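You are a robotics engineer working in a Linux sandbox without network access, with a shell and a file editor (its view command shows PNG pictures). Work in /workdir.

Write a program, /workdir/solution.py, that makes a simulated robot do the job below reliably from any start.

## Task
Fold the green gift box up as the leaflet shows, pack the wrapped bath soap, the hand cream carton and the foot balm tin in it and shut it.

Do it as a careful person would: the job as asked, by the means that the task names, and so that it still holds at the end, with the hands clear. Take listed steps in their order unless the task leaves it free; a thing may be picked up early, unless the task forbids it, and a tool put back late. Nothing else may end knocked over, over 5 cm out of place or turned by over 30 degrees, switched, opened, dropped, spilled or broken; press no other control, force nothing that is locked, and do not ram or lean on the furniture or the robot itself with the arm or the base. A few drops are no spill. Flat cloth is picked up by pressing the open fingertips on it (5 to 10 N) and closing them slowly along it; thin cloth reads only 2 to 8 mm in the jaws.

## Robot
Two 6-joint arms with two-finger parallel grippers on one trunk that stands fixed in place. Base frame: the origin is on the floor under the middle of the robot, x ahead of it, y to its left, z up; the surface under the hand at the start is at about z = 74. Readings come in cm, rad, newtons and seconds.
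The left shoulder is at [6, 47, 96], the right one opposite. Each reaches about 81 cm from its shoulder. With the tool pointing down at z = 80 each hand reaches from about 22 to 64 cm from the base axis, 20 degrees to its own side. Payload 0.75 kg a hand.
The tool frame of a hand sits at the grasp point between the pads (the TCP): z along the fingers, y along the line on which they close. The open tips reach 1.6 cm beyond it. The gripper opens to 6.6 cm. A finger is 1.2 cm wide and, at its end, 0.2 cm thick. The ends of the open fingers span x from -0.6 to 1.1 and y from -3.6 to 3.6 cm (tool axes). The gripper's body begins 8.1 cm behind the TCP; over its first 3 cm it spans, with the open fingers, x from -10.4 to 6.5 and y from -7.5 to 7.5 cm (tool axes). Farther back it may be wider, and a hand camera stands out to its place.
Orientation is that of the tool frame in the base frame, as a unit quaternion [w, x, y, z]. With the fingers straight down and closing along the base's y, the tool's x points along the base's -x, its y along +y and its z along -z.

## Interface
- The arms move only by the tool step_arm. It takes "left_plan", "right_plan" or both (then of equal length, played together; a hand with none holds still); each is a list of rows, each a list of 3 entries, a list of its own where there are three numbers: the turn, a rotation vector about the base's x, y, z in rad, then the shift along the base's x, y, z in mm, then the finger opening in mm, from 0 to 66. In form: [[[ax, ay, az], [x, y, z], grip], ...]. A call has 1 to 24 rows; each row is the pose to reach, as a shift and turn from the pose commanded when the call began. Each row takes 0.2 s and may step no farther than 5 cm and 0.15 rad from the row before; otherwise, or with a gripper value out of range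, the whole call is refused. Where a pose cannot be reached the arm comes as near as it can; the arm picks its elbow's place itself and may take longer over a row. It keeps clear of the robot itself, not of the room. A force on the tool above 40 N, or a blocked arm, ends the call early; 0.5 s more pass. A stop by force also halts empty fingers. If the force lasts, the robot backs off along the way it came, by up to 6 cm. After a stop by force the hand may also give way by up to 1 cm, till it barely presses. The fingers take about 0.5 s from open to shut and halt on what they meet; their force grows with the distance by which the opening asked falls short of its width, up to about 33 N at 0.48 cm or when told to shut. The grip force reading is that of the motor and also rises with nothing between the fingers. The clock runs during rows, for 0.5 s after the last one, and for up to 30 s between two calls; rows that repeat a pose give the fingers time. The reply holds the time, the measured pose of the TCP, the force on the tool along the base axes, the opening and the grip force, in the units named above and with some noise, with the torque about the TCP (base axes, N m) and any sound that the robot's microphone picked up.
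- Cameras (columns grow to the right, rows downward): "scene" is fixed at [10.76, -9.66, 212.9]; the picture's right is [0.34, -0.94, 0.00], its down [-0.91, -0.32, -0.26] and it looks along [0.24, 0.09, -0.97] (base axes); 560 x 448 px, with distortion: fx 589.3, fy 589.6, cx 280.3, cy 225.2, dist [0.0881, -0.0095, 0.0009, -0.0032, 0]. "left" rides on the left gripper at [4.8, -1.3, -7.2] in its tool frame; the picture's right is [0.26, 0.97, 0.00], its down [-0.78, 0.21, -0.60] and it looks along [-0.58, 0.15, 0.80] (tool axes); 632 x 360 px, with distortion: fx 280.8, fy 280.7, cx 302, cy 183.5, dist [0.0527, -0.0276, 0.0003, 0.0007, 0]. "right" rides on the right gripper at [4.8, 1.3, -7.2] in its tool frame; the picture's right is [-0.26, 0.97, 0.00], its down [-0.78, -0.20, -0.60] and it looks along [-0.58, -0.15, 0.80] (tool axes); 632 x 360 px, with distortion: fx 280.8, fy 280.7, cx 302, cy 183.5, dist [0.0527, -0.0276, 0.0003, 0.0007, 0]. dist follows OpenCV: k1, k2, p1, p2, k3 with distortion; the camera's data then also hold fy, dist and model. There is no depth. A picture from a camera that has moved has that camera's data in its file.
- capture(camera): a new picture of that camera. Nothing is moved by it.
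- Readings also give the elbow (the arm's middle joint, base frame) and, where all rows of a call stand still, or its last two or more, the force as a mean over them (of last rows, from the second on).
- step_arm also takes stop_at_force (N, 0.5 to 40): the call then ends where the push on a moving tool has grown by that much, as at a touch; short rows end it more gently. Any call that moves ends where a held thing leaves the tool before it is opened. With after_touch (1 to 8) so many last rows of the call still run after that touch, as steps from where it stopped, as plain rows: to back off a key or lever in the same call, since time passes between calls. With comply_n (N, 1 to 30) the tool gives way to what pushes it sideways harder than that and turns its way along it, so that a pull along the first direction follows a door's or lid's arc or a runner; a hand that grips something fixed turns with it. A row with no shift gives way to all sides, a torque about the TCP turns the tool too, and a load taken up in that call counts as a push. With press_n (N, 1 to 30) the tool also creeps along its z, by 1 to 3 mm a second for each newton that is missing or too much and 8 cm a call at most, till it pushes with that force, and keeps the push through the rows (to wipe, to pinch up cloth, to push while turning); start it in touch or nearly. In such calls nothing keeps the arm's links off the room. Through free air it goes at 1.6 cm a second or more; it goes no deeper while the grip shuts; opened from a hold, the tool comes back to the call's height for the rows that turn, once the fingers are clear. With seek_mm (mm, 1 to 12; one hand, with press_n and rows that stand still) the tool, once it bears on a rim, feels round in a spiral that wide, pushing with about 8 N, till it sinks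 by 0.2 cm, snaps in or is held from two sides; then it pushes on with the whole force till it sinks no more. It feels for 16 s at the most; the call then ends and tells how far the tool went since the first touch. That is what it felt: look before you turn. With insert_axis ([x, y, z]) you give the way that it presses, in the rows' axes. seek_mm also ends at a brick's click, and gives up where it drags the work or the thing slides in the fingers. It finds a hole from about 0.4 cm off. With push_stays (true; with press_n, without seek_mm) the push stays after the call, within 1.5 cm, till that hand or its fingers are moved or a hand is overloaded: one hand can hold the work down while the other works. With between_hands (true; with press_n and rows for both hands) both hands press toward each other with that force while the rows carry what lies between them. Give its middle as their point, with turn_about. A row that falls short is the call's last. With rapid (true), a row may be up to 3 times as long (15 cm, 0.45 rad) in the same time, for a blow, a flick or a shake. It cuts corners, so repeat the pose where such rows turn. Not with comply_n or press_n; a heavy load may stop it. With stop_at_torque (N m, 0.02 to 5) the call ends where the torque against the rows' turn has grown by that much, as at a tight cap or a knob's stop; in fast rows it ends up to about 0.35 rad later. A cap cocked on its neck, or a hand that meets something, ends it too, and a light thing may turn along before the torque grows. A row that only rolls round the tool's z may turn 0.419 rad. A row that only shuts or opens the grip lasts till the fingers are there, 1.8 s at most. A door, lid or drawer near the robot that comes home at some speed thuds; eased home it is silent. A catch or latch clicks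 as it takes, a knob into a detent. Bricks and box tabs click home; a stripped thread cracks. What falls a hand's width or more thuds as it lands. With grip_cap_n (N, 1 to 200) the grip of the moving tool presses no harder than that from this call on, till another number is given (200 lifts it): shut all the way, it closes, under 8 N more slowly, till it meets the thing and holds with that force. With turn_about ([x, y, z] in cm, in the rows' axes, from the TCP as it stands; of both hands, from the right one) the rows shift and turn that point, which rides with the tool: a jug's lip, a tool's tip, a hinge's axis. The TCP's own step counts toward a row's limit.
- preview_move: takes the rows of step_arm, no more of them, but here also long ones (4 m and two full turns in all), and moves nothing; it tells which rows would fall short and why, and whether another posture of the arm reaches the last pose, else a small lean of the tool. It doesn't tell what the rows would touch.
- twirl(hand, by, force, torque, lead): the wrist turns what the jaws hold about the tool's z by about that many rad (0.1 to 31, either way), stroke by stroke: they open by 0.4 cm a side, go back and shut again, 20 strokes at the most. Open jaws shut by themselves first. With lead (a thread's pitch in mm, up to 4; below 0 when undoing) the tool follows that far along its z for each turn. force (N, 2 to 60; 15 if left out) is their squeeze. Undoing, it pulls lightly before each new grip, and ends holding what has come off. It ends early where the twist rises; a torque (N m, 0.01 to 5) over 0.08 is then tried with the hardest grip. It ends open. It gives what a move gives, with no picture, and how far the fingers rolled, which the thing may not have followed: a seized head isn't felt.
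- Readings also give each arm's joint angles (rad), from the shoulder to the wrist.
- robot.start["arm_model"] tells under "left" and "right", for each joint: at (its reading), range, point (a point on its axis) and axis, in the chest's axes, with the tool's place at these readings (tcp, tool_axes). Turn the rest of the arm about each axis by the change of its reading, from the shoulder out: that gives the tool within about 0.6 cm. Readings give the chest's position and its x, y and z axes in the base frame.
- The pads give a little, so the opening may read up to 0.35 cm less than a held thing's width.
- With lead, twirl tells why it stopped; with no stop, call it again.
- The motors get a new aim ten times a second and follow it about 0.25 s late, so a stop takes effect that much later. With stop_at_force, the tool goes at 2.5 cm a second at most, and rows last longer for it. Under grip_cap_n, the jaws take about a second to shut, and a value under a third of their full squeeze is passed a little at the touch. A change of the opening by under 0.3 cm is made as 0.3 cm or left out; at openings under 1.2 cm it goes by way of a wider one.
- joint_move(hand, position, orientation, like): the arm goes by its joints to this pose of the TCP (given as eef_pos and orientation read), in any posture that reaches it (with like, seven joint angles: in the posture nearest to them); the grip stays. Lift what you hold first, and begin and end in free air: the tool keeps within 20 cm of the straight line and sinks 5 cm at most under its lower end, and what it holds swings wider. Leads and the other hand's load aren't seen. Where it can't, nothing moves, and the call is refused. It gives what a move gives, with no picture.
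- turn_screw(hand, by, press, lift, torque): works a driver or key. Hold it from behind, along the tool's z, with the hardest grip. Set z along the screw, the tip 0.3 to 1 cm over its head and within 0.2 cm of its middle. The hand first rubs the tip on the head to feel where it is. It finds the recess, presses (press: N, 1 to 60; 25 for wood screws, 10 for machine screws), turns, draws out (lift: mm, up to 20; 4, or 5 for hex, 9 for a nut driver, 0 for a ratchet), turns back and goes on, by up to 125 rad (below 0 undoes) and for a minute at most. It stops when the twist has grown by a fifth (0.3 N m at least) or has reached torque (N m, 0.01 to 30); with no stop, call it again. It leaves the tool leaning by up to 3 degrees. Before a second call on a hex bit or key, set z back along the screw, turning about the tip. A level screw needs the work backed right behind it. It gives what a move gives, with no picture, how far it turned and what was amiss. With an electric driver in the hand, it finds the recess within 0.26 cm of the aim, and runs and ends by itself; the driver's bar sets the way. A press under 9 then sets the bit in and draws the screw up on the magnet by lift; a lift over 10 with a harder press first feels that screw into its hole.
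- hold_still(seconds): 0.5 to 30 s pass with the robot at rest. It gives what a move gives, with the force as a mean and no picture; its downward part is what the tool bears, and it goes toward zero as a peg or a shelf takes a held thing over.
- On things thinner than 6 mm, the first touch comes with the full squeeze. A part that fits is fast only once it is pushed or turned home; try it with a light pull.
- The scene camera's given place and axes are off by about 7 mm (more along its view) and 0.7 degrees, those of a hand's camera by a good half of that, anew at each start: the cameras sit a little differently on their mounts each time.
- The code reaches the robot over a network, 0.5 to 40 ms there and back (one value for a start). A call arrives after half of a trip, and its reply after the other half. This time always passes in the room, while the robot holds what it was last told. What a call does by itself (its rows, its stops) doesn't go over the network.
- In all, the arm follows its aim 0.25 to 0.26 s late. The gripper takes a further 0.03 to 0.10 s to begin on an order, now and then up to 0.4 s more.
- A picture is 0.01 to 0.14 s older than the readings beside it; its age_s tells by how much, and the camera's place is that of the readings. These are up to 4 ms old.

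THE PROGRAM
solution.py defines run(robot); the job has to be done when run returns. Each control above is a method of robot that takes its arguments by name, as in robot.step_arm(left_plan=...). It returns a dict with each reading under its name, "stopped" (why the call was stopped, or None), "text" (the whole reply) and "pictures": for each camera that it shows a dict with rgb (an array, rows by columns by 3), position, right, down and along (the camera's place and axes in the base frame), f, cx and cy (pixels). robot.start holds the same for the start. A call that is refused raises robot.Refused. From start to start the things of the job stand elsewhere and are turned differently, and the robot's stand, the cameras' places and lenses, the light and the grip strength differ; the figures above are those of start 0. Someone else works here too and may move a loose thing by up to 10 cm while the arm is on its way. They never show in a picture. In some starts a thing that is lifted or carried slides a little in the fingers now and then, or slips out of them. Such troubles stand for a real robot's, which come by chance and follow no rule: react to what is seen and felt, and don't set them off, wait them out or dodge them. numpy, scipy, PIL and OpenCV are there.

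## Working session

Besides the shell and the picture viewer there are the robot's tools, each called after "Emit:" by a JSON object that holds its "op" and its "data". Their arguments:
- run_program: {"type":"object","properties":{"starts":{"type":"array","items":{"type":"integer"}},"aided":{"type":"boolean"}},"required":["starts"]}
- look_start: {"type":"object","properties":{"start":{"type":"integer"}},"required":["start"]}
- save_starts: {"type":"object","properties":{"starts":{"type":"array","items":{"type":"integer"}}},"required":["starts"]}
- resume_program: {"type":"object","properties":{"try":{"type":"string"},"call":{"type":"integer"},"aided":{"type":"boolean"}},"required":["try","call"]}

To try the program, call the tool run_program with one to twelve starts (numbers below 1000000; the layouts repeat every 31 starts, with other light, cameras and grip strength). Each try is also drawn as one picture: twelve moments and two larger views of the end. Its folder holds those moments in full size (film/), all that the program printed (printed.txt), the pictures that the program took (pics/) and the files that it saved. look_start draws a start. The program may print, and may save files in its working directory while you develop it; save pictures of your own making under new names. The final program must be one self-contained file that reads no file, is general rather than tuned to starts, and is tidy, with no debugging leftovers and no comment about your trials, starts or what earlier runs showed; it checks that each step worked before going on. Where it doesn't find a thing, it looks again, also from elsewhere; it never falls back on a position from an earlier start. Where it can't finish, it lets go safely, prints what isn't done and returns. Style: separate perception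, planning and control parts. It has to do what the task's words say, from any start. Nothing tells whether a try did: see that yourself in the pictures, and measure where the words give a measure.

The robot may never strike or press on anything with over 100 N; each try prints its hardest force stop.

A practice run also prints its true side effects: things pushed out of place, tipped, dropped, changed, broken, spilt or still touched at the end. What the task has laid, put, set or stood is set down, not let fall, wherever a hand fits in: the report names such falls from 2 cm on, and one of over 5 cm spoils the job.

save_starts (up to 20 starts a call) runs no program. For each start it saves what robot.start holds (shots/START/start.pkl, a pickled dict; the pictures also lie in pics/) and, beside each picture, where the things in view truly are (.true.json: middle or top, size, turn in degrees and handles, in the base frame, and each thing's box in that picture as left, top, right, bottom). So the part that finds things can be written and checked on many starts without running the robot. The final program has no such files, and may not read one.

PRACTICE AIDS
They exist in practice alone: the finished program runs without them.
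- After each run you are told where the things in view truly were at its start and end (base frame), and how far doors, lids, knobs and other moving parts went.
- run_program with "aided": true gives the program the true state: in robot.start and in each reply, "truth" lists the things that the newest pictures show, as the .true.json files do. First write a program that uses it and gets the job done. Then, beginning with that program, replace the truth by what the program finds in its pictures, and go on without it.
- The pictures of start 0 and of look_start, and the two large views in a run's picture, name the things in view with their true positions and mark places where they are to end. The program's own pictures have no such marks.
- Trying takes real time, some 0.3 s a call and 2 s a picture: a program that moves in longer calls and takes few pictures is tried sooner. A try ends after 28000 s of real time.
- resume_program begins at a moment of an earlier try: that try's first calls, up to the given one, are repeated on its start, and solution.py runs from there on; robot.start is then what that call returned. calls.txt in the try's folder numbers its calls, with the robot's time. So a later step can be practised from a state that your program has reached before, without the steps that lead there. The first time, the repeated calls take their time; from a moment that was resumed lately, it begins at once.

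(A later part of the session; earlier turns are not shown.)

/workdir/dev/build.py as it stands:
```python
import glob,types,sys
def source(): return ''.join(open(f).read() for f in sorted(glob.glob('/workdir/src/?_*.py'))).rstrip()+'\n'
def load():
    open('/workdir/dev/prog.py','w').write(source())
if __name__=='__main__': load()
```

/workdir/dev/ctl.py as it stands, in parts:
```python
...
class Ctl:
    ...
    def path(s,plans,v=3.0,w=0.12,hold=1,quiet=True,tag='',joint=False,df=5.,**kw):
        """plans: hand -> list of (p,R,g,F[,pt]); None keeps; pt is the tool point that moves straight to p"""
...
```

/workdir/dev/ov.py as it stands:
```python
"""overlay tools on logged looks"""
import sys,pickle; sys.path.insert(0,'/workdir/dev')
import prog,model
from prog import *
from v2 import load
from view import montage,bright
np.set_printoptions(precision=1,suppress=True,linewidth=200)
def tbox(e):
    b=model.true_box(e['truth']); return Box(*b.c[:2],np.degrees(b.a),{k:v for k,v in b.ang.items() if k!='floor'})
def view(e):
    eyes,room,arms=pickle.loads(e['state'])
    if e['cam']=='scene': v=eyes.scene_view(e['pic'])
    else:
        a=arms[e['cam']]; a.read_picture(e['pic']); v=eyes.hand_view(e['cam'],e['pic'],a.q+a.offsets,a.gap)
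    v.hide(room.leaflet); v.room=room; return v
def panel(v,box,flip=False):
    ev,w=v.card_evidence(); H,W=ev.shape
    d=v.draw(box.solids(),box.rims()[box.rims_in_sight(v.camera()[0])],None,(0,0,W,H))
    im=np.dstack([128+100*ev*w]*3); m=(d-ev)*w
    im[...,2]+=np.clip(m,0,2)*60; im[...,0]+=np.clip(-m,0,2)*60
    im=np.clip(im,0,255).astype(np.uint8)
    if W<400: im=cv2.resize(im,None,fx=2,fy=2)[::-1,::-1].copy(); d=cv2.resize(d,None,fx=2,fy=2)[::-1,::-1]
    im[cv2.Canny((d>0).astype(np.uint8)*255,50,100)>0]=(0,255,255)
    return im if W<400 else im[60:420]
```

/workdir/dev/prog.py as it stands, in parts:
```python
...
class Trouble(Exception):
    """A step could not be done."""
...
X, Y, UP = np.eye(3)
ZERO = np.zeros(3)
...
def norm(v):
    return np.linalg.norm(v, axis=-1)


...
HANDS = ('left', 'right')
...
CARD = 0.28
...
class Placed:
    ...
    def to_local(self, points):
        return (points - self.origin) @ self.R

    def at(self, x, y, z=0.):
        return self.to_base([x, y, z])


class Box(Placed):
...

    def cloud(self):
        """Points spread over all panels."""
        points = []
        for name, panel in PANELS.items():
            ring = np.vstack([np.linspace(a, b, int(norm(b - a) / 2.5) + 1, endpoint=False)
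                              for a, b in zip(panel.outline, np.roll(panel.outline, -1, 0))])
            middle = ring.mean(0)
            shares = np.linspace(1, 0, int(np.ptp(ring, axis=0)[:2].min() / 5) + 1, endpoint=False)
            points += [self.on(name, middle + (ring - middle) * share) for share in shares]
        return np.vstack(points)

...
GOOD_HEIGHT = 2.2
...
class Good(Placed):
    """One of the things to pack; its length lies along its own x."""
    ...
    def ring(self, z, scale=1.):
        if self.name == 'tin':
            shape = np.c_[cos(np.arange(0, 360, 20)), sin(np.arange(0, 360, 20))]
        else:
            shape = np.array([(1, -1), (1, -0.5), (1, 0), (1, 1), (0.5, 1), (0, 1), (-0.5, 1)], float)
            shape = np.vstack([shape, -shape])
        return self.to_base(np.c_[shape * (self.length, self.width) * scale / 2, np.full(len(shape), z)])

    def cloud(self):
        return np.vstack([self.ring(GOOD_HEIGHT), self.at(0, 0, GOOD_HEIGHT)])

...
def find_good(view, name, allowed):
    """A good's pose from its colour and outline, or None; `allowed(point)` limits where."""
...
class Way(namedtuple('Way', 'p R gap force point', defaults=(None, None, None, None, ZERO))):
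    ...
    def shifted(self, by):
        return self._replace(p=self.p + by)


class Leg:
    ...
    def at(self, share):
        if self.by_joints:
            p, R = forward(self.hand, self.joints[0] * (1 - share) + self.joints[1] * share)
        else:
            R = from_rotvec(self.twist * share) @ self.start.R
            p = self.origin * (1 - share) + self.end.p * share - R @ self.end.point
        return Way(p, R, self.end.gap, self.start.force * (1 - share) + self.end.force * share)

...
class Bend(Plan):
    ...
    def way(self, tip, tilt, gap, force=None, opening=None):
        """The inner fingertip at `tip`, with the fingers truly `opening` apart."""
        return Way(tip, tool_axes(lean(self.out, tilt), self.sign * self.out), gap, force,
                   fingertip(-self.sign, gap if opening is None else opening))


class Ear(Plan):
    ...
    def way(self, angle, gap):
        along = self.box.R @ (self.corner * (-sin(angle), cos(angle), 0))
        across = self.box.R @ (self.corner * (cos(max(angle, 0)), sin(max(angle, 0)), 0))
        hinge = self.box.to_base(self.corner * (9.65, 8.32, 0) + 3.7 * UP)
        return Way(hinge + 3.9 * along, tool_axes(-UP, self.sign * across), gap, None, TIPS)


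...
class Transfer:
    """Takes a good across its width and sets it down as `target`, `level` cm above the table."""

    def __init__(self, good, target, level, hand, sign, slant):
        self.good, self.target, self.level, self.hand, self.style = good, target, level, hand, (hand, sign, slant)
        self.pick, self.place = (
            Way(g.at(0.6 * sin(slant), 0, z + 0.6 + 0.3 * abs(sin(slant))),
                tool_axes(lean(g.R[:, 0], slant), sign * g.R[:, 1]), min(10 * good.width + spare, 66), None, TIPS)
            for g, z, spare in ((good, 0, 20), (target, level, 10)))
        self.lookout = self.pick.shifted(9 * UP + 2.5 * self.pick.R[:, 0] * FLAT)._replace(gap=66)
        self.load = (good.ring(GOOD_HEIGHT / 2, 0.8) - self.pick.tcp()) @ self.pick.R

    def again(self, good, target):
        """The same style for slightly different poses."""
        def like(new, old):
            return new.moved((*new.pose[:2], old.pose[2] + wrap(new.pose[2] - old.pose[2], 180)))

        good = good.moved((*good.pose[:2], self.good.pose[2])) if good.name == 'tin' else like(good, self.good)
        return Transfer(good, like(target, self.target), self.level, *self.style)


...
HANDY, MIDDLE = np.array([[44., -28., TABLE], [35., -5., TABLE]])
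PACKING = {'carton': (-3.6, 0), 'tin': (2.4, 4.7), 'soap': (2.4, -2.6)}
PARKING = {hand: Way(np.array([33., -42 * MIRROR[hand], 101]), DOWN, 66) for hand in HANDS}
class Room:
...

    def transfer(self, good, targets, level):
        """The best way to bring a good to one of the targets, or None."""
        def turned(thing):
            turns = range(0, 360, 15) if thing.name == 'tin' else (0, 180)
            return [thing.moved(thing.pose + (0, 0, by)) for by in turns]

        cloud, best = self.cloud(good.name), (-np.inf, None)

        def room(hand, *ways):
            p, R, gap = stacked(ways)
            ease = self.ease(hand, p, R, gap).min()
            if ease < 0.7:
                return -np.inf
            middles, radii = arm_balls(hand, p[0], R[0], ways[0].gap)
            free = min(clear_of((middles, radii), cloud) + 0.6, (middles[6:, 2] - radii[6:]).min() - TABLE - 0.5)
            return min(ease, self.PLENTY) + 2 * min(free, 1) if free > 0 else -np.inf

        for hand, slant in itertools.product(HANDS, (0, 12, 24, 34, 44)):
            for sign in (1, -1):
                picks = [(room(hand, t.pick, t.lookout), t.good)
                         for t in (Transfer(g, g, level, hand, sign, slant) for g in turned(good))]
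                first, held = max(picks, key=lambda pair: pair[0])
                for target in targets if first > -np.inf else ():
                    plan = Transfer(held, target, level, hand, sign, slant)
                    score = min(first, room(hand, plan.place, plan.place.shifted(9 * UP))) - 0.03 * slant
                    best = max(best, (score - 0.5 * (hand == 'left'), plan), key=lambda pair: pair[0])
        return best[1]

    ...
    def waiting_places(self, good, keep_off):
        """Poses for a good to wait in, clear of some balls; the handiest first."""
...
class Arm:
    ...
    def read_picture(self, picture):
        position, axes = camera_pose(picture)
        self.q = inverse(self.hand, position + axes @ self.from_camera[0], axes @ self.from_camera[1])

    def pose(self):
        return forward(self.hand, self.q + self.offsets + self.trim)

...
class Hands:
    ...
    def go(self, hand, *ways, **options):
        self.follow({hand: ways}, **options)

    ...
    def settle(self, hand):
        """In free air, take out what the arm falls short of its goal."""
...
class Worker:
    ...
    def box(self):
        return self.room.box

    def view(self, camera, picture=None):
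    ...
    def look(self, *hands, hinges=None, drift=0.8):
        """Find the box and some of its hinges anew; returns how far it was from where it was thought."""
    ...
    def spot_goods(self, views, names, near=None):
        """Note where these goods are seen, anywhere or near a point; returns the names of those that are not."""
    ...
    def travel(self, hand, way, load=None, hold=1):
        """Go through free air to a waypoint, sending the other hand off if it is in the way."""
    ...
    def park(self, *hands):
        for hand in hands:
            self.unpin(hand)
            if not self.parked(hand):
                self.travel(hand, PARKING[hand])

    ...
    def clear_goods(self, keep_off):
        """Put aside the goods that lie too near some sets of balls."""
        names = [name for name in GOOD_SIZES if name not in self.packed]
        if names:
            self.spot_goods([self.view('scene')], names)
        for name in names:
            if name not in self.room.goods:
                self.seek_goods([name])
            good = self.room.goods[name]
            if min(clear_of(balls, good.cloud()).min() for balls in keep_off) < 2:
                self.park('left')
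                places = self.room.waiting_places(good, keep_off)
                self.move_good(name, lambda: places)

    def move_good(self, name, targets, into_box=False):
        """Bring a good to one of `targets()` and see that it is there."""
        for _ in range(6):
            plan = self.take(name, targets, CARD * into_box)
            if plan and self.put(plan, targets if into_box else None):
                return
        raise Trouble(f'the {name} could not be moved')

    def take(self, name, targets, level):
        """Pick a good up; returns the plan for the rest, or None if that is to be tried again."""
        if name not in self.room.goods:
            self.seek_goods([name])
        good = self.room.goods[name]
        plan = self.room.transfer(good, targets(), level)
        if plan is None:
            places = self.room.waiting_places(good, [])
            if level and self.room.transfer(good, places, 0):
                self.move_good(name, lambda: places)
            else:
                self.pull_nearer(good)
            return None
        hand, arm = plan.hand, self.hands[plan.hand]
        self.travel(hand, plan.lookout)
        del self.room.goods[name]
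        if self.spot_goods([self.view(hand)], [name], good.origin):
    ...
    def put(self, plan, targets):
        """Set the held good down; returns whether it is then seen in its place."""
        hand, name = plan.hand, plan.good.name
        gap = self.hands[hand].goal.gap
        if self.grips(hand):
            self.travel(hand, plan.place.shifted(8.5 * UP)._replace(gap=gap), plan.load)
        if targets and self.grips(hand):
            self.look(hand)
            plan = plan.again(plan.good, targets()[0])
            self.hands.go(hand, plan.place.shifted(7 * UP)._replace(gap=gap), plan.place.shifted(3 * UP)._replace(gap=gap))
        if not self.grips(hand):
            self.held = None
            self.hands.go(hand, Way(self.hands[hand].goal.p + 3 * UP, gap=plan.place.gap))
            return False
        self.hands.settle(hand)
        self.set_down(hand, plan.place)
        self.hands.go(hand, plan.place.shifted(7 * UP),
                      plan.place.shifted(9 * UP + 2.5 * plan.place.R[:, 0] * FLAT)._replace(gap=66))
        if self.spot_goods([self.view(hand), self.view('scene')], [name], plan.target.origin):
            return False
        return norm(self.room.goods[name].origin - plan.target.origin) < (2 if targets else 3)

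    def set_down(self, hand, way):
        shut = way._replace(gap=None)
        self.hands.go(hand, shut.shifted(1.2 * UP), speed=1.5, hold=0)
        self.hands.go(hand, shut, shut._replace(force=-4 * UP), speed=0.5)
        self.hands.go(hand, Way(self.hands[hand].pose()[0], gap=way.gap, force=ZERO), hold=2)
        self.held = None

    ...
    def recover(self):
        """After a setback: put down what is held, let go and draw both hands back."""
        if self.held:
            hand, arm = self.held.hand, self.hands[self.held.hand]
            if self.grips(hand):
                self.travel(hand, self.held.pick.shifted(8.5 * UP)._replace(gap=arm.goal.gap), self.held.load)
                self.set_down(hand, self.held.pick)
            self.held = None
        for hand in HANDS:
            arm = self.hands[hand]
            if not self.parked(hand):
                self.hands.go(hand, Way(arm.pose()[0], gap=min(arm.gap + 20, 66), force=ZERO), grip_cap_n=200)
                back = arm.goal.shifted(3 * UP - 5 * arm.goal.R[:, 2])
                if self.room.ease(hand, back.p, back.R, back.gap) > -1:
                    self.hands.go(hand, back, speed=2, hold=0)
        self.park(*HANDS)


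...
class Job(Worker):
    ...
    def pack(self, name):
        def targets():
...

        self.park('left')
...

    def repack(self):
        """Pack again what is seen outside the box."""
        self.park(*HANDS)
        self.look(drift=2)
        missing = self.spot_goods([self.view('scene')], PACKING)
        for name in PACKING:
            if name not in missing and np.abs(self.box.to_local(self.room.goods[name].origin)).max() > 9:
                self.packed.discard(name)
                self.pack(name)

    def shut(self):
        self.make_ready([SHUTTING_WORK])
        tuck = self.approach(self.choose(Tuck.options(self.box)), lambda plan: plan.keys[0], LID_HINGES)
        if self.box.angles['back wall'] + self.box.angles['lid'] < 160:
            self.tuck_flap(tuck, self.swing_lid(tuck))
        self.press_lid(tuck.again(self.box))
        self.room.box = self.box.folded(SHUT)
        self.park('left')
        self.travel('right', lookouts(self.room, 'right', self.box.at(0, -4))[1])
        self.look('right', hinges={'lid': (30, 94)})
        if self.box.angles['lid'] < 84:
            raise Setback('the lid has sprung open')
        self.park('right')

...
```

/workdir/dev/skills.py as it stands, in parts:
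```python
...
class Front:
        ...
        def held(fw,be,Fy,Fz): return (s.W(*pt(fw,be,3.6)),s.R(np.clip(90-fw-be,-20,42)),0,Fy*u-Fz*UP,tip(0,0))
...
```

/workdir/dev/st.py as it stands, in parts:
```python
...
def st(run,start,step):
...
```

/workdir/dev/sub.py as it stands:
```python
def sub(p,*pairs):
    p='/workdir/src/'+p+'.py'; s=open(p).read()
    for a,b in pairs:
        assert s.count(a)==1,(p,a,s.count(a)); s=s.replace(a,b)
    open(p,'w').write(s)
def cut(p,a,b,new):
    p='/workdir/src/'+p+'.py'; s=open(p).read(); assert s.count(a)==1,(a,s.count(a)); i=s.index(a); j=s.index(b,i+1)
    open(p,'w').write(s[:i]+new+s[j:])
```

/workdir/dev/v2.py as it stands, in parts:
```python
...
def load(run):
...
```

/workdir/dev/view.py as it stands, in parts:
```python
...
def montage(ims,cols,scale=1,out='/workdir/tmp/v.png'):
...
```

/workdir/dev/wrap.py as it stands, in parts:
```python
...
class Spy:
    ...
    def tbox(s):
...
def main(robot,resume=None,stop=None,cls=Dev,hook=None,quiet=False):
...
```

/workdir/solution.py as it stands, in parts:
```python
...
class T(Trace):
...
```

View /workdir/tmp/v.png

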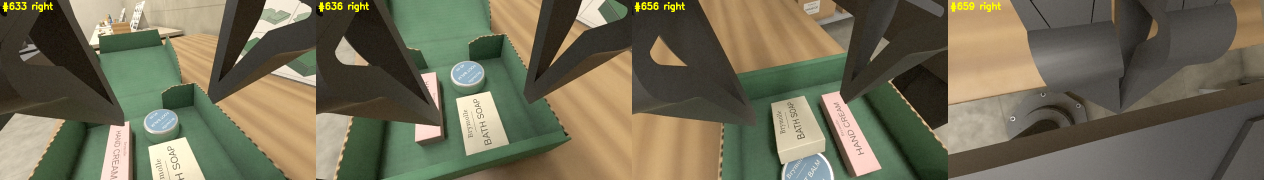

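```bash
cd /workdir && cat > tmp/t.py <<'E'
import sys,time; sys.path.insert(0,'/workdir/dev')
from replay import *
N={'soap':'wrapped bath soap','carton':'hand cream carton','tin':'foot balm tin'}; ims=[]
for run in ('99_310','99_320','99_313','99_318','99_312'):
  L=load(run); ix={e['n']:i for i,e in enumerate(L)}
  for e in L:
    if e['tag']!='put' or e['cam']=='scene': continue
    i=ix[e['n']]; pre=L[i-2]; post=L[i+1]
    for name,tn in N.items():
        t=e['truth'].get(tn)
        if not t or t['centre'][2]<78: continue
        v=view(pre); c=np.array(pre['truth'][tn]['centre']); f=find_good(v,name,lambda p:norm(p[:2]-c[:2])<5)
        B=L[i-1]['box']; T=tbox(e); P=tbox(post); gauge=(pickle.loads(pre['state'])[1].box.origin-tbox(pre).origin)
        a=pickle.loads(e['state'])[2]['right']; a.read_picture(e['pic']); R=a.pose()[1]
        print(run,e['n'],name,'slant',round(np.degrees(np.arccos(min(1,-R[2,2])))),'pick err(len,wid)',f and ((f.origin-gauge-c)@f.R)[:2],'held',(T.to_local(np.array(t['centre']))[:2]-PACKING[name]),'tip',(B.to_local(a.at(TIPS))[:2]-PACKING[name]),'end',P.to_local(np.array(post['truth'][tn]['centre']))[:2]-PACKING[name],'boxmoved',(P.pose-T.pose)[:2],'gauge',gauge[:2],(B.pose-T.pose)[:2])
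        if name=='soap': ims.append(pre['pic']['rgb'][::-1,::-1,::-1].copy())
montage(ims[:6],3,0.55)
E
python3 tmp/t.py
```

```text
99_310 580 carton slant 1 pick err(len,wid) [-0.  -0.6] held [-0.2  0.4] tip [-0.3  0.2] end [0.1 0.5] boxmoved [0. 0.] gauge [-0.2  0.5] [-0.3  0.3]
99_310 602 tin slant 23 pick err(len,wid) [ 0.4 -0.2] held [-0.2 -0.1] tip [-0.4  0.1] end [ 0.2 -0.6] boxmoved [0. 0.] gauge [-0.3  0.3] [-0.2  0.4]
99_310 624 soap slant 23 pick err(len,wid) [1.1 0.4] held [-0.2 -1.3] tip [-0.3  0.3] end [ 0.2 -1.2] boxmoved [-0.1 -0.5] gauge [-0.2  0.4] [-0.2  0.4]
99_310 647 soap slant 1 pick err(len,wid) [-0.1  0.3] held [0.1 1.8] tip [0.1 0.7] end [0.1 1.2] boxmoved [0. 0.] gauge [-0.1  0.9] [-0.2  0.4]
99_310 680 soap slant 1 pick err(len,wid) [0.1 0.2] held [ 0.1 -0.6] tip [ 0. -0.] end [ 0. -1.] boxmoved [0. 0.] gauge [-0.2  0.4] [-0.2  0.4]
99_320 516 carton slant 1 pick err(len,wid) [ 0.2 -0.7] held [0.4 0.6] tip [-0.1 -0. ] end [0.1 0.4] boxmoved [0. 0.] gauge [0.  1.2] [0.  1.3]
99_320 536 tin slant 11 pick err(len,wid) [ 0.3 -0.3] held [0.3 0.6] tip [-0.3  0.3] end [ 0.1 -0.5] boxmoved [0. 0.] gauge [0.  1.3] [-0.   1.2]
99_320 557 soap slant 13 pick err(len,wid) [-0.5  0.6] held [0.4 0.7] tip [0.1 0. ] end [0.3 0.9] boxmoved [0. 0.] gauge [-0.   1.2] [0.  1.2]
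99_313 590 carton slant 1 pick err(len,wid) [0.3 0.1] held [-0.1 -0.8] tip [-0.  -0.1] end [ 0.1 -0.9] boxmoved [0. 0.] gauge [ 0.  -0.2] [ 0.  -0.2]
99_313 613 tin slant 13 pick err(len,wid) [-0.   0.2] held [-0.6  0.4] tip [-0.5  0.4] end [-0.   0.2] boxmoved [0. 0.] gauge [ 0.  -0.2] [ 0.1 -0.3]
99_313 635 soap slant 11 pick err(len,wid) [0.2 0.3] held [-0.1 -0.8] tip [ 0.1 -0. ] end [-0.  -0.6] boxmoved [0. 0.] gauge [ 0.1 -0.3] [-0.  -0.3]
99_318 665 carton slant 0 pick err(len,wid) [-0.2 -0.2] held [-0.4  0. ] tip [-0.4  0.2] end [ 0.1 -0.1] boxmoved [0. 0.] gauge [ 0.4 -0.3] [ 0.5 -0.3]
99_318 685 tin slant 33 pick err(len,wid) [ 0.1 -0.1] held [-0.5 -0.5] tip [-0.6  0.3] end [ 0.2 -0.4] boxmoved [0. 0.] gauge [ 0.5 -0.3] [ 0.5 -0.2]
99_318 705 soap slant 23 pick err(len,wid) [-0.3  0.1] held [-0.3 -0.4] tip [-0.3  0.3] end [ 0.2 -0.4] boxmoved [0. 0.] gauge [ 0.5 -0.2] [ 0.4 -0.3]
99_312 644 carton slant 1 pick err(len,wid) [-0.3 -0.1] held [-0.6  0.3] tip [-0.5  0.2] end [0.  0.3] boxmoved [0. 0.] gauge [ 0.4 -0.1] [ 0.4 -0.1]
99_312 666 tin slant 23 pick err(len,wid) [0.3 0.6] held [-0.5 -0.4] tip [-0.4  0.3] end [ 0.2 -0.6] boxmoved [0. 0.] gauge [ 0.4 -0.1] [ 0.4 -0.2]
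```

View /workdir/tmp/v.png

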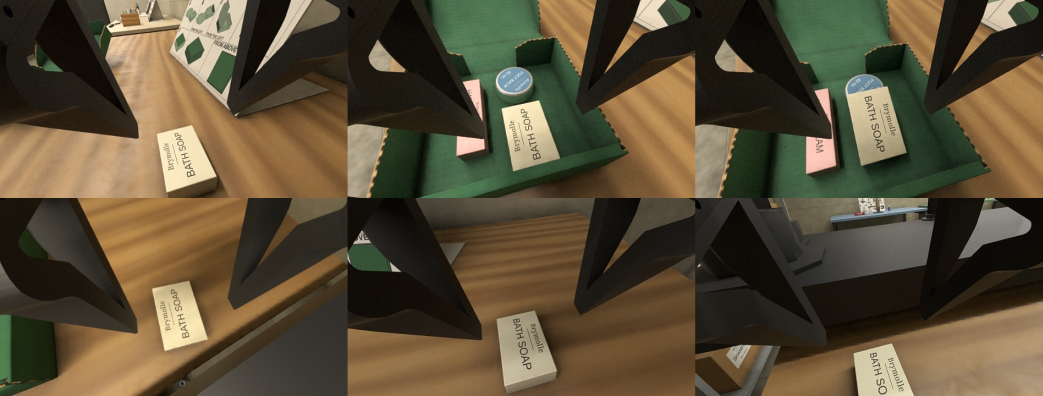

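```bash
cd /workdir && python3 - <<'E'
import sys; sys.path.insert(0,'dev')
from sub import *
sub('b_model',('''    def cloud(self):
        return np.vstack([self.ring(GOOD_HEIGHT), self.at(0, 0, GOOD_HEIGHT)])
''','''    def cloud(self):
        return np.vstack([self.ring(GOOD_HEIGHT), self.at(0, 0, GOOD_HEIGHT)])

    def gap_to(self, other):
        """How far another good's outline keeps off this one's; below zero they overlap."""
        spots = self.to_local(other.ring(0))[:, :2]
        if self.name == 'tin':
            return norm(spots).min() - self.width / 2
        return (np.abs(spots) - np.array([self.length, self.width]) / 2).max(1).min()
'''))
sub('d_plan',("PACKING = {'carton': (-3.6, 0), 'tin': (2.4, 4.7), 'soap': (2.4, -2.6)}","PACKING = {'soap': (2.6, -2.9), 'carton': (-3.8, -0.4), 'tin': (2.1, 4.8)}"),
('''    """Takes a good across its width and sets it down as `target`, `level` cm above the table."""

    def __init__(self, good, target, level, hand, sign, slant):
        self.good, self.target, self.level, self.hand, self.style = good, target, level, hand, (hand, sign, slant)
''','''    """Takes a good across its width and sets it down as `target`, on the table or in a box.

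    Into a box it is lowered a little too far back and then brought forward, so that it lands on nothing.
    """

    def __init__(self, good, target, box, hand, sign, slant):
        self.good, self.target, self.box, self.hand, self.style = good, target, box, hand, (hand, sign, slant)
'''),
("((good, 0, 20), (target, level, 10)))\n","((good, 0, 20), (target, CARD if box else 0, 10)))\n        self.entry = self.place.shifted(1.1 * box.R[:, 1] if box else ZERO)\n"),
("like(target, self.target), self.level, *self.style)","like(target, self.target), self.box, *self.style)"),
('''    def transfer(self, good, targets, level):
        """The best way to bring a good to one of the targets, or None."""
''','''    def transfer(self, good, targets, into_box=False):
        """The best way to bring a good to one of the targets, or None."""
'''),
("        cloud, best = self.cloud(good.name), (-np.inf, None)\n","        cloud, best, box = self.cloud(good.name), (-np.inf, None), self.box if into_box else None\n"),
("Transfer(g, g, level, hand, sign, slant)","Transfer(g, g, box, hand, sign, slant)"),
("Transfer(held, target, level, hand, sign, slant)","Transfer(held, target, box, hand, sign, slant)"),
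("room(hand, plan.place, plan.place.shifted(9 * UP))) - 0.03 * slant","room(hand, plan.place, plan.entry, plan.entry.shifted(9 * UP))) - 0.03 * slant"))
sub('f_skills',("self.take(name, targets, CARD * into_box)","self.take(name, targets, into_box)"),
("def take(self, name, targets, level):","def take(self, name, targets, into_box):"),
("self.room.transfer(good, targets(), level)","self.room.transfer(good, targets(), into_box)"),
("if level and self.room.transfer(good, places, 0):","if into_box and self.room.transfer(good, places):"),
("self.travel(hand, plan.place.shifted(8.5 * UP)._replace(gap=gap), plan.load)","self.travel(hand, plan.entry.shifted(8.5 * UP)._replace(gap=gap), plan.load)"),
("""            self.hands.go(hand, plan.place.shifted(7 * UP)._replace(gap=gap), plan.place.shifted(3 * UP)._replace(gap=gap))
""","""            self.hands.go(hand, plan.entry.shifted(7 * UP)._replace(gap=gap))
            self.hands.settle(hand)
            self.hands.go(hand, plan.entry.shifted(3.2 * UP)._replace(gap=gap))
"""),
("        self.set_down(hand, plan.place)\n","        self.set_down(hand, plan.entry, plan.place)\n"),
("self.set_down(hand, self.held.pick)","self.set_down(hand, self.held.pick, self.held.pick)"),
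("""    def set_down(self, hand, way):
        shut = way._replace(gap=None)
        self.hands.go(hand, shut.shifted(1.2 * UP), speed=1.5, hold=0)
        self.hands.go(hand, shut, shut._replace(force=-4 * UP), speed=0.5)
""","""    def set_down(self, hand, entry, way):
        shut = way._replace(gap=None)
        self.hands.go(hand, entry.shifted(UP)._replace(gap=None), speed=1.5)
        self.hands.go(hand, shut.shifted(0.8 * UP), shut, shut._replace(force=-4 * UP), speed=0.5)
"""))
cut('g_job','    def repack(self):','    def shut(self):','''    def repack(self):
        """Pack again what is seen outside the box or lying on another good."""
        for _ in range(4):
            self.park(*HANDS)
            self.look(drift=2)
            missing = self.spot_goods([self.view('scene')], PACKING)
            seen = [self.room.goods[name] for name in PACKING if name not in missing]
            amiss = [good.name for i, good in enumerate(seen)
                     if np.abs(self.box.to_local(good.ring(0))).max() > 9.8
                     or any(earlier.gap_to(good) < -0.5 for earlier in seen[:i])]
            if not amiss:
                return
            self.packed.discard(amiss[0])
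            self.pack(amiss[0])
        raise Trouble(f'the {amiss[0]} does not lie properly in the box')

''')
sub('g_job',("""        self.park('left')
        self.move_good(name, targets, into_box=True)
""","""        self.park('left')
        if self.packed:
            self.park('right')
            self.look(drift=2)
        self.spot_goods([self.view('scene')], [name, *self.packed])
        self.move_good(name, targets, into_box=True)
"""))
E
python3 dev/build.py; cat > tmp/t.py <<'E'
import sys,time; sys.path.insert(0,'/workdir/dev')
from st import *
for s in (310,311,312,313,318,320):
    j=st(99,s,13); r=j.room; o=f'{s} {r.box.pose}'
    for name in PACKING:
        g=r.goods[name]; T=[Good(name, *r.box.at(*PACKING[name])[:2], r.box.pose[2] + by) for by in (90, 270)]
        t=time.time(); p=r.transfer(g,T,True); o+=f' {name}{g.pose} {p and p.style}'
        if not p:
            W=r.waiting_places(g,[]); q=r.transfer(g,W); o+=f' via {q and (q.style,q.target.pose)}'
            if q: p=r.transfer(q.target,T,True); o+=f' {p and p.style}'
        r.goods[name]=T[0]
    print(o)
E
python3 tmp/t.py
```

```text
310 [37.   2.4 -9.2] soap[ 63.5 -24.9  91.4] ('right', 1, 24) carton[ 32.7 -38.5 180. ] ('right', 1, 0) tin[ 46.5 -38.9  59.5] ('right', -1, 24)
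311 [35.5  2.  -6.5] soap[ 62.  -11.7 173. ] ('right', 1, 34) carton[ 53.7 -30.7 179.5] ('right', 1, 0) tin[ 51.4 -20.4 176.4] ('right', -1, 24)
312 [ 39.1   1.3 -13.1] soap[ 66.4 -13.3   3.7] ('right', 1, 34) carton[ 54.1 -38.2   0.3] ('right', -1, 0) tin[ 41.9 -42.4  99.5] ('right', -1, 24)
313 [ 37.    0.3 -10.4] soap[ 57.3 -16.4 180.5] ('right', 1, 12) carton[ 55.4 -26.2 179.1] ('right', 1, 0) tin[ 55.1 -38.1  61.4] ('right', -1, 24)
318 [40.7  2.5 19.9] soap[ 26.  -32.1 180.2] ('right', 1, 24) carton[ 59.3 -36.4 180.2] ('right', 1, 0) tin[ 40.4 -34.3  63.2] ('right', 1, 44)
320 [35.7 -0.3 -8.3] soap[ 24.2 -22.6 163.8] ('right', -1, 12) carton[ 41.6 -38.3  43.3] ('right', 1, 0) tin[ 55.  -38.6 121.9] ('right', 1, 12)
```

```bash
cd /workdir; ls; ls runs | tail -5; cat solution.py; wc -l src/*.py; python3 dev/build.py && wc dev/prog.py
```

```text
dev
pics
runs
shots
solution.py
src
start0
tmp
099_start320
099_start335
100_start312
101_start312
102_start312
import sys; sys.path.insert(0,'/workdir/dev')
from wrap import *
class T(Trace):
    who=('roll',); show=('front wall','wall top','inner wall','right side','right front ear'); cam='scene'
def roll(job,plan):
        hands, arm = job.hands, job.hands['right']
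        hands.go('right', plan.rolling(-21.5, 7, 48, 20), plan.rolling(-20.5, 2.6, 56, 20),
                 plan.rolling(-18.5, 2.1, 56, 20), *[plan.rolling(-18.5, 2.1, 56, gap) for gap in (29, 38, 50)])
        hands.settle('right')
        keys = [(-18.5, 2.1, 56, 50, 0, 0), (-15.3, 3.2, 57, 59, 1, 0), (-11.2, 3.7, 57, 60, 1, 0), (-9.6, 3.6, 55, 58, 1, 1),
                (-9.1, 3.4, 43, 53, 0, 3), (-9, 3.3, 30, 46, 0, 4), (-9, 3.3, 10, 41, 0, 6),
                (-9, 3.2, -10, 30, 2, 4), (-8.9, 2.9, 0, 12, 2, 0)]
        K=between(keys, 6)
        for i in range(0,len(K),6): hands.go('right', *[plan.rolling(*key[:4], key[4:]) for key in K[i:i+6]], grip_cap_n=200,hold=0)
        for tilt in (-12, 0):
            hands.go('right', plan.rolling(-8.85 + arm.gap / 20, 2.6, tilt, 0, (2, 0)), hold=3)
def hook(job):
    job.install(); roll(job,Front(job.box,(3.3,12)))
def run(robot): main(robot,resume=(99,313,312),cls=T,hook=hook)
    94 src/a_head.py
   274 src/b_model.py
   446 src/c_see.py
   518 src/d_plan.py
   195 src/e_control.py
   296 src/f_skills.py
   416 src/g_job.py
  2239 total
  2239  13299 110992 dev/prog.py
```

```bash
cd /workdir; cat > solution.py <<'EOF'
import sys; sys.path.insert(0,'/workdir/dev')
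from wrap import *
def run(robot): main(robot,quiet=True)
EOF
cat dev/wrap.py; cat dev/lg.sh
```

```text
"""dev wrapper: logging, truth comparison, checkpoints"""
import sys,pickle,glob,time,traceback,re; sys.path.insert(0,'/workdir/dev')
import numpy as np, prog, model
from prog import *
np.set_printoptions(precision=1,suppress=True,linewidth=220)
def ab(k): return ''.join(w[0] for w in k.split())
NAMES={'soap':'wrapped bath soap','carton':'hand cream carton','tin':'foot balm tin'}
class Spy:
    def __init__(s,robot): s.r=robot; s.start=robot.start; s.Refused=robot.Refused; s.n=0; s.truth={}; s.note(robot.start); s.pics=[]; s.job=None; s.verbose=False
    def note(s,r):
        for t in r.get('truth',[]) or []: s.truth[t['name'].replace('green gift box ','')]=dict(t,n=s.n)
    def __getattr__(s,tool):
        def f(**kw):
            r=getattr(s.r,tool)(**kw); s.n+=1; s.note(r)
            if tool!='capture': s.last=r
            ex=[l for l in r['text'].split('\n') if not l.startswith(('t:','left_','right_','chest','left joints','right joints','stops so')) and l.strip()]
            ex=[e for e in ex if 'held thing left' not in e]
            if ex and tool!='capture': print(f'    !{s.n}',[e[:110] for e in ex])
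            if tool=='capture':
                c=kw['camera']; J=s.job
                p=dict(r['pictures'][c]); s.pics.append(dict(n=s.n,cam=c,pic=p,truth=dict(s.truth),tag='',state=pickle.dumps((J.eyes,J.room,J.hands.arms))))
            return r
        return f
    def tbox(s):
        if 'green gift box' not in s.truth: return None
        b=model.true_box(s.truth); return Box(*b.c[:2],np.degrees(b.a),{k:v for k,v in b.ang.items() if k!='floor'})
    def angles(s): return ' '.join(f"{ab(k)}={t['now']:.0f}" for k,t in sorted(s.truth.items()) if 'now' in t and abs(t['now'])>1.5)
class Dev(Job):
    def look(self,*hands,hinges=None,drift=0.8):
        S=self.hands.robot; t0=time.process_time()
        try: return super().look(*hands,hinges=hinges,drift=drift)
        finally:
            T=S.tbox(); b=self.box; who=sys._getframe(1).f_code.co_name
            for e in S.pics[-1-len(hands):]: e['tag']=who; e['box']=b; e['hinges']=hinges; e['drift']=drift
            o=f'  #{S.n} {who} {"".join(h[0] for h in hands)} {b.pose}'
            if T: o+=f' e{b.pose-T.pose} '+' '.join(f'{ab(k)}={b.angles[k]:.0f}/{T.angles[k]:.0f}' for k in hinges or {})
            else: o+=' '+' '.join(f'{ab(k)}={b.angles[k]:.0f}' for k in hinges or {})
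            for h in hands:
                a=self.hands[h]; p,R=forward(h,a.q+a.offsets); p2,R2=a.pose(); o+=f' trim{p2-p}{np.degrees(norm(to_rotvec(R2@R.T))):.1f}'
            print(o+f' w{prog.WRONG[-1]:.3f}')
    def spot_goods(self,views,names,near=None):
        m=super().spot_goods(views,names,near); S=self.hands.robot; o=''
        for n in names:
            if n in m: o+=f' {n}:-'; continue
            g=self.room.goods[n]; t=S.truth.get(NAMES[n]); o+=f' {n}{g.pose}'
            if t: d=g.pose-np.r_[t['centre'][:2],t['yaw']]; d[2]=wrap(d[2],180)*(n!='tin'); o+=f"e{d} z{t['centre'][2]} t{t['tilt']}"
        if names: print(f'  #{S.n} goods'+o)
        return m
    def move_box(self,plan,poses):
        print('  move',type(plan).__name__,plan.style,poses[0],'->',poses[-1]); return super().move_box(plan,poses)
    def choose(self,plans,beside=None):
        p=super().choose(plans,beside)
        if sys._getframe(1).f_code.co_name not in('<listcomp>','make_ready'): print('  plan',type(p).__name__,p.style,round(float(self.room.rate(p)),1),round(float(apart(p.balls(),beside.balls()).min()),1) if beside else '')
        return p
    def peek(self,tag,cam='scene'):
        S=self.hands.robot; self.hands.capture(cam); S.pics[-1]['tag']=tag; T=S.tbox(); o=f'    #{S.n} {tag} '+S.angles()
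        if T:
            o+=f' {T.pose}'
            for h in HANDS:
                a=self.hands[h]
                if not self.parked(h): o+=f" {h[0]}{T.to_local(a.at(TIPS))} g{a.gap:.0f}/{a.squeeze:.0f} F{np.array(S.last[h+'_wrist_force']).round().astype(int)}"
        print(o)
ERR=[]
_bear=Hands.take_bearings
def bear(s,hand):
    a=s[hand]; e=a.pose()[0]-a.goal.p; ERR.append(e)
    if norm(e)>1.2: print('    bearings',hand,e)
    _bear(s,hand)
Hands.take_bearings=bear
prog.WRONG=[0]
_tb=prog.track_box
def tb(*a):
    r=_tb(*a); prog.WRONG.append(r[1]); return r
prog.track_box=tb
def main(robot,resume=None,stop=None,cls=Dev,hook=None,quiet=False):
    S=Spy(robot); marks={}; first=0
    if resume:
        d=sorted(glob.glob(f'/workdir/runs/{resume[0]:03d}_*'))
        d=[x for x in d if len(resume)<3 or x.endswith(f'start{resume[2]}')][0]
        marks=pickle.load(open(d+'/marks.pkl','rb')); first=resume[1]
        if first>20:
            e=[e for e in pickle.load(open(d+'/log2.pkl','rb')) if e['n']==first][0]; S.n=first; first=max(k for k,v in marks.items() if v[0]<=S.n)
            st=pickle.loads(e['state']); st[1].box=e.get('box',st[1].box); blob=pickle.dumps((*st,e['truth'],pickle.loads(marks[first][1])[4]))
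        else: S.n,blob=marks[first]
        marks={k:v for k,v in marks.items() if k<=first}
        job=cls.__new__(cls); job.hands=Hands.__new__(Hands); job.hands.robot=S; job.hands.clicks=2*(first>8)
        job.eyes,job.room,job.hands.arms,truth,extra=pickle.loads(blob); job.__dict__.update(extra); S.truth={**truth,**S.truth}
    else: job=cls(S)
    S.job=job; t0=time.time()
    for k,v in dict(loose={},packed=set()).items(): job.__dict__.setdefault(k,v)
    import builtins; P=builtins.print; logf=open('log.txt','w')
    if quiet: builtins.print=lambda *a,**k:P(*a,**{**k,'file':logf,'flush':True})
    try:
        if hook: return hook(job)
        for i,(words,step) in enumerate(list(job.steps(robot.start.get('pictures')))):
            if i<first: continue
            marks[i]=(S.n,pickle.dumps((job.eyes,job.room,job.hands.arms,S.truth,{k:v for k,v in job.__dict__.items() if k not in('eyes','room','hands')})))
            if stop is not None and i>=stop: break
            print(f'== {i} #{S.n} {words} [{time.time()-t0:.0f}s] {S.angles()}')
            job.persist(step)
            if i==1: print('  offsets',*[np.degrees(job.room.offsets[h]) for h in HANDS],'leaflet',job.room.leaflet.pose,'box e',job.box.pose-S.tbox().pose if S.tbox() else '')
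        else: print('DONE',end=' ')
    except Exception as e:
        print('FAILED',repr(e)); 
        if not isinstance(e,Trouble): print(traceback.format_exc()[-1500:])
    finally:
        if ERR: print('travel err',np.percentile(norm(np.array(ERR)),[50,90,100]),np.mean(ERR,0))
        print(f'#{S.n} [{time.time()-t0:.0f}s]',S.angles()); pickle.dump(marks,open('marks.pkl','wb'))
        for e in S.pics: e['pic']['rgb']=cv2.imencode('.png',np.asarray(e['pic']['rgb']))[1]
        pickle.dump(S.pics,open('log2.pkl','wb'))
        if quiet:
            builtins.print=P; logf.close(); L=open('log.txt').read().split('\n'); step=''
            for l in L:
                if l.startswith('=='): step=l.split()[1]
                if l.startswith(('Trying','FAILED')): print(step,l[:110])
            print(L[-2])
class Trace(Dev):
    """prints state after each go() made from the named functions"""
    who=('bend_once',); cam=None
    def install(self):
        H=self.hands; f0=H.follow; S=H.robot; me=self
        def follow(plans,**kw):
            f0(plans,**kw)
            fr=sys._getframe(1); names=[]
            while fr and len(names)<4: names.append((fr.f_code.co_name,fr.f_lineno)); fr=fr.f_back
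            hit=[n for n in names[:2] if n[0] in me.who]
            if hit and 'settle' not in [n[0] for n in names] and 'travel' not in [n[0] for n in names]:
                h=list(plans)[0]; a=H[h]; H.capture(me.cam or h); S.pics[-1]['tag']=f'{hit[0][0]}:{hit[0][1]}'
                b=me.box; np.set_printoptions(precision=2)
                print(f"      #{S.n} L{hit[0][1]} {h[0]} +{b.to_local(a.at(fingertip(1,a.gap)))} -{b.to_local(a.at(fingertip(-1,a.gap)))} g{a.gap:.0f}/{a.goal.gap:.0f}/{a.squeeze:.0f} F{np.array(S.last[h+'_wrist_force']).round().astype(int)} T{S.tbox().pose} "+' '.join(f"{ab(k)}={S.truth[k]['now']:.0f}" for k in me.show)); np.set_printoptions(precision=1)
        H.follow=follow
#!/bin/bash
# lg.sh RUN START from to
d=$(ls -d /workdir/runs/$(printf %03d $1)_*start$2)
awk -v a="== $3 " -v b="== ${4:-99} " 'index($0,a)==1{p=1} index($0,b)==1{p=0} p' $d/log.txt | grep -v "${5:- goods }" | sed -e 's/ trim\[[^]]*\][0-9.]*//g' -e 's/ *\[ */[/g' -e 's/  */ /g' -e 's/(the readings are.*//' -e 's/the force on the tool passed its limit/force/' | cut -c1-150
```

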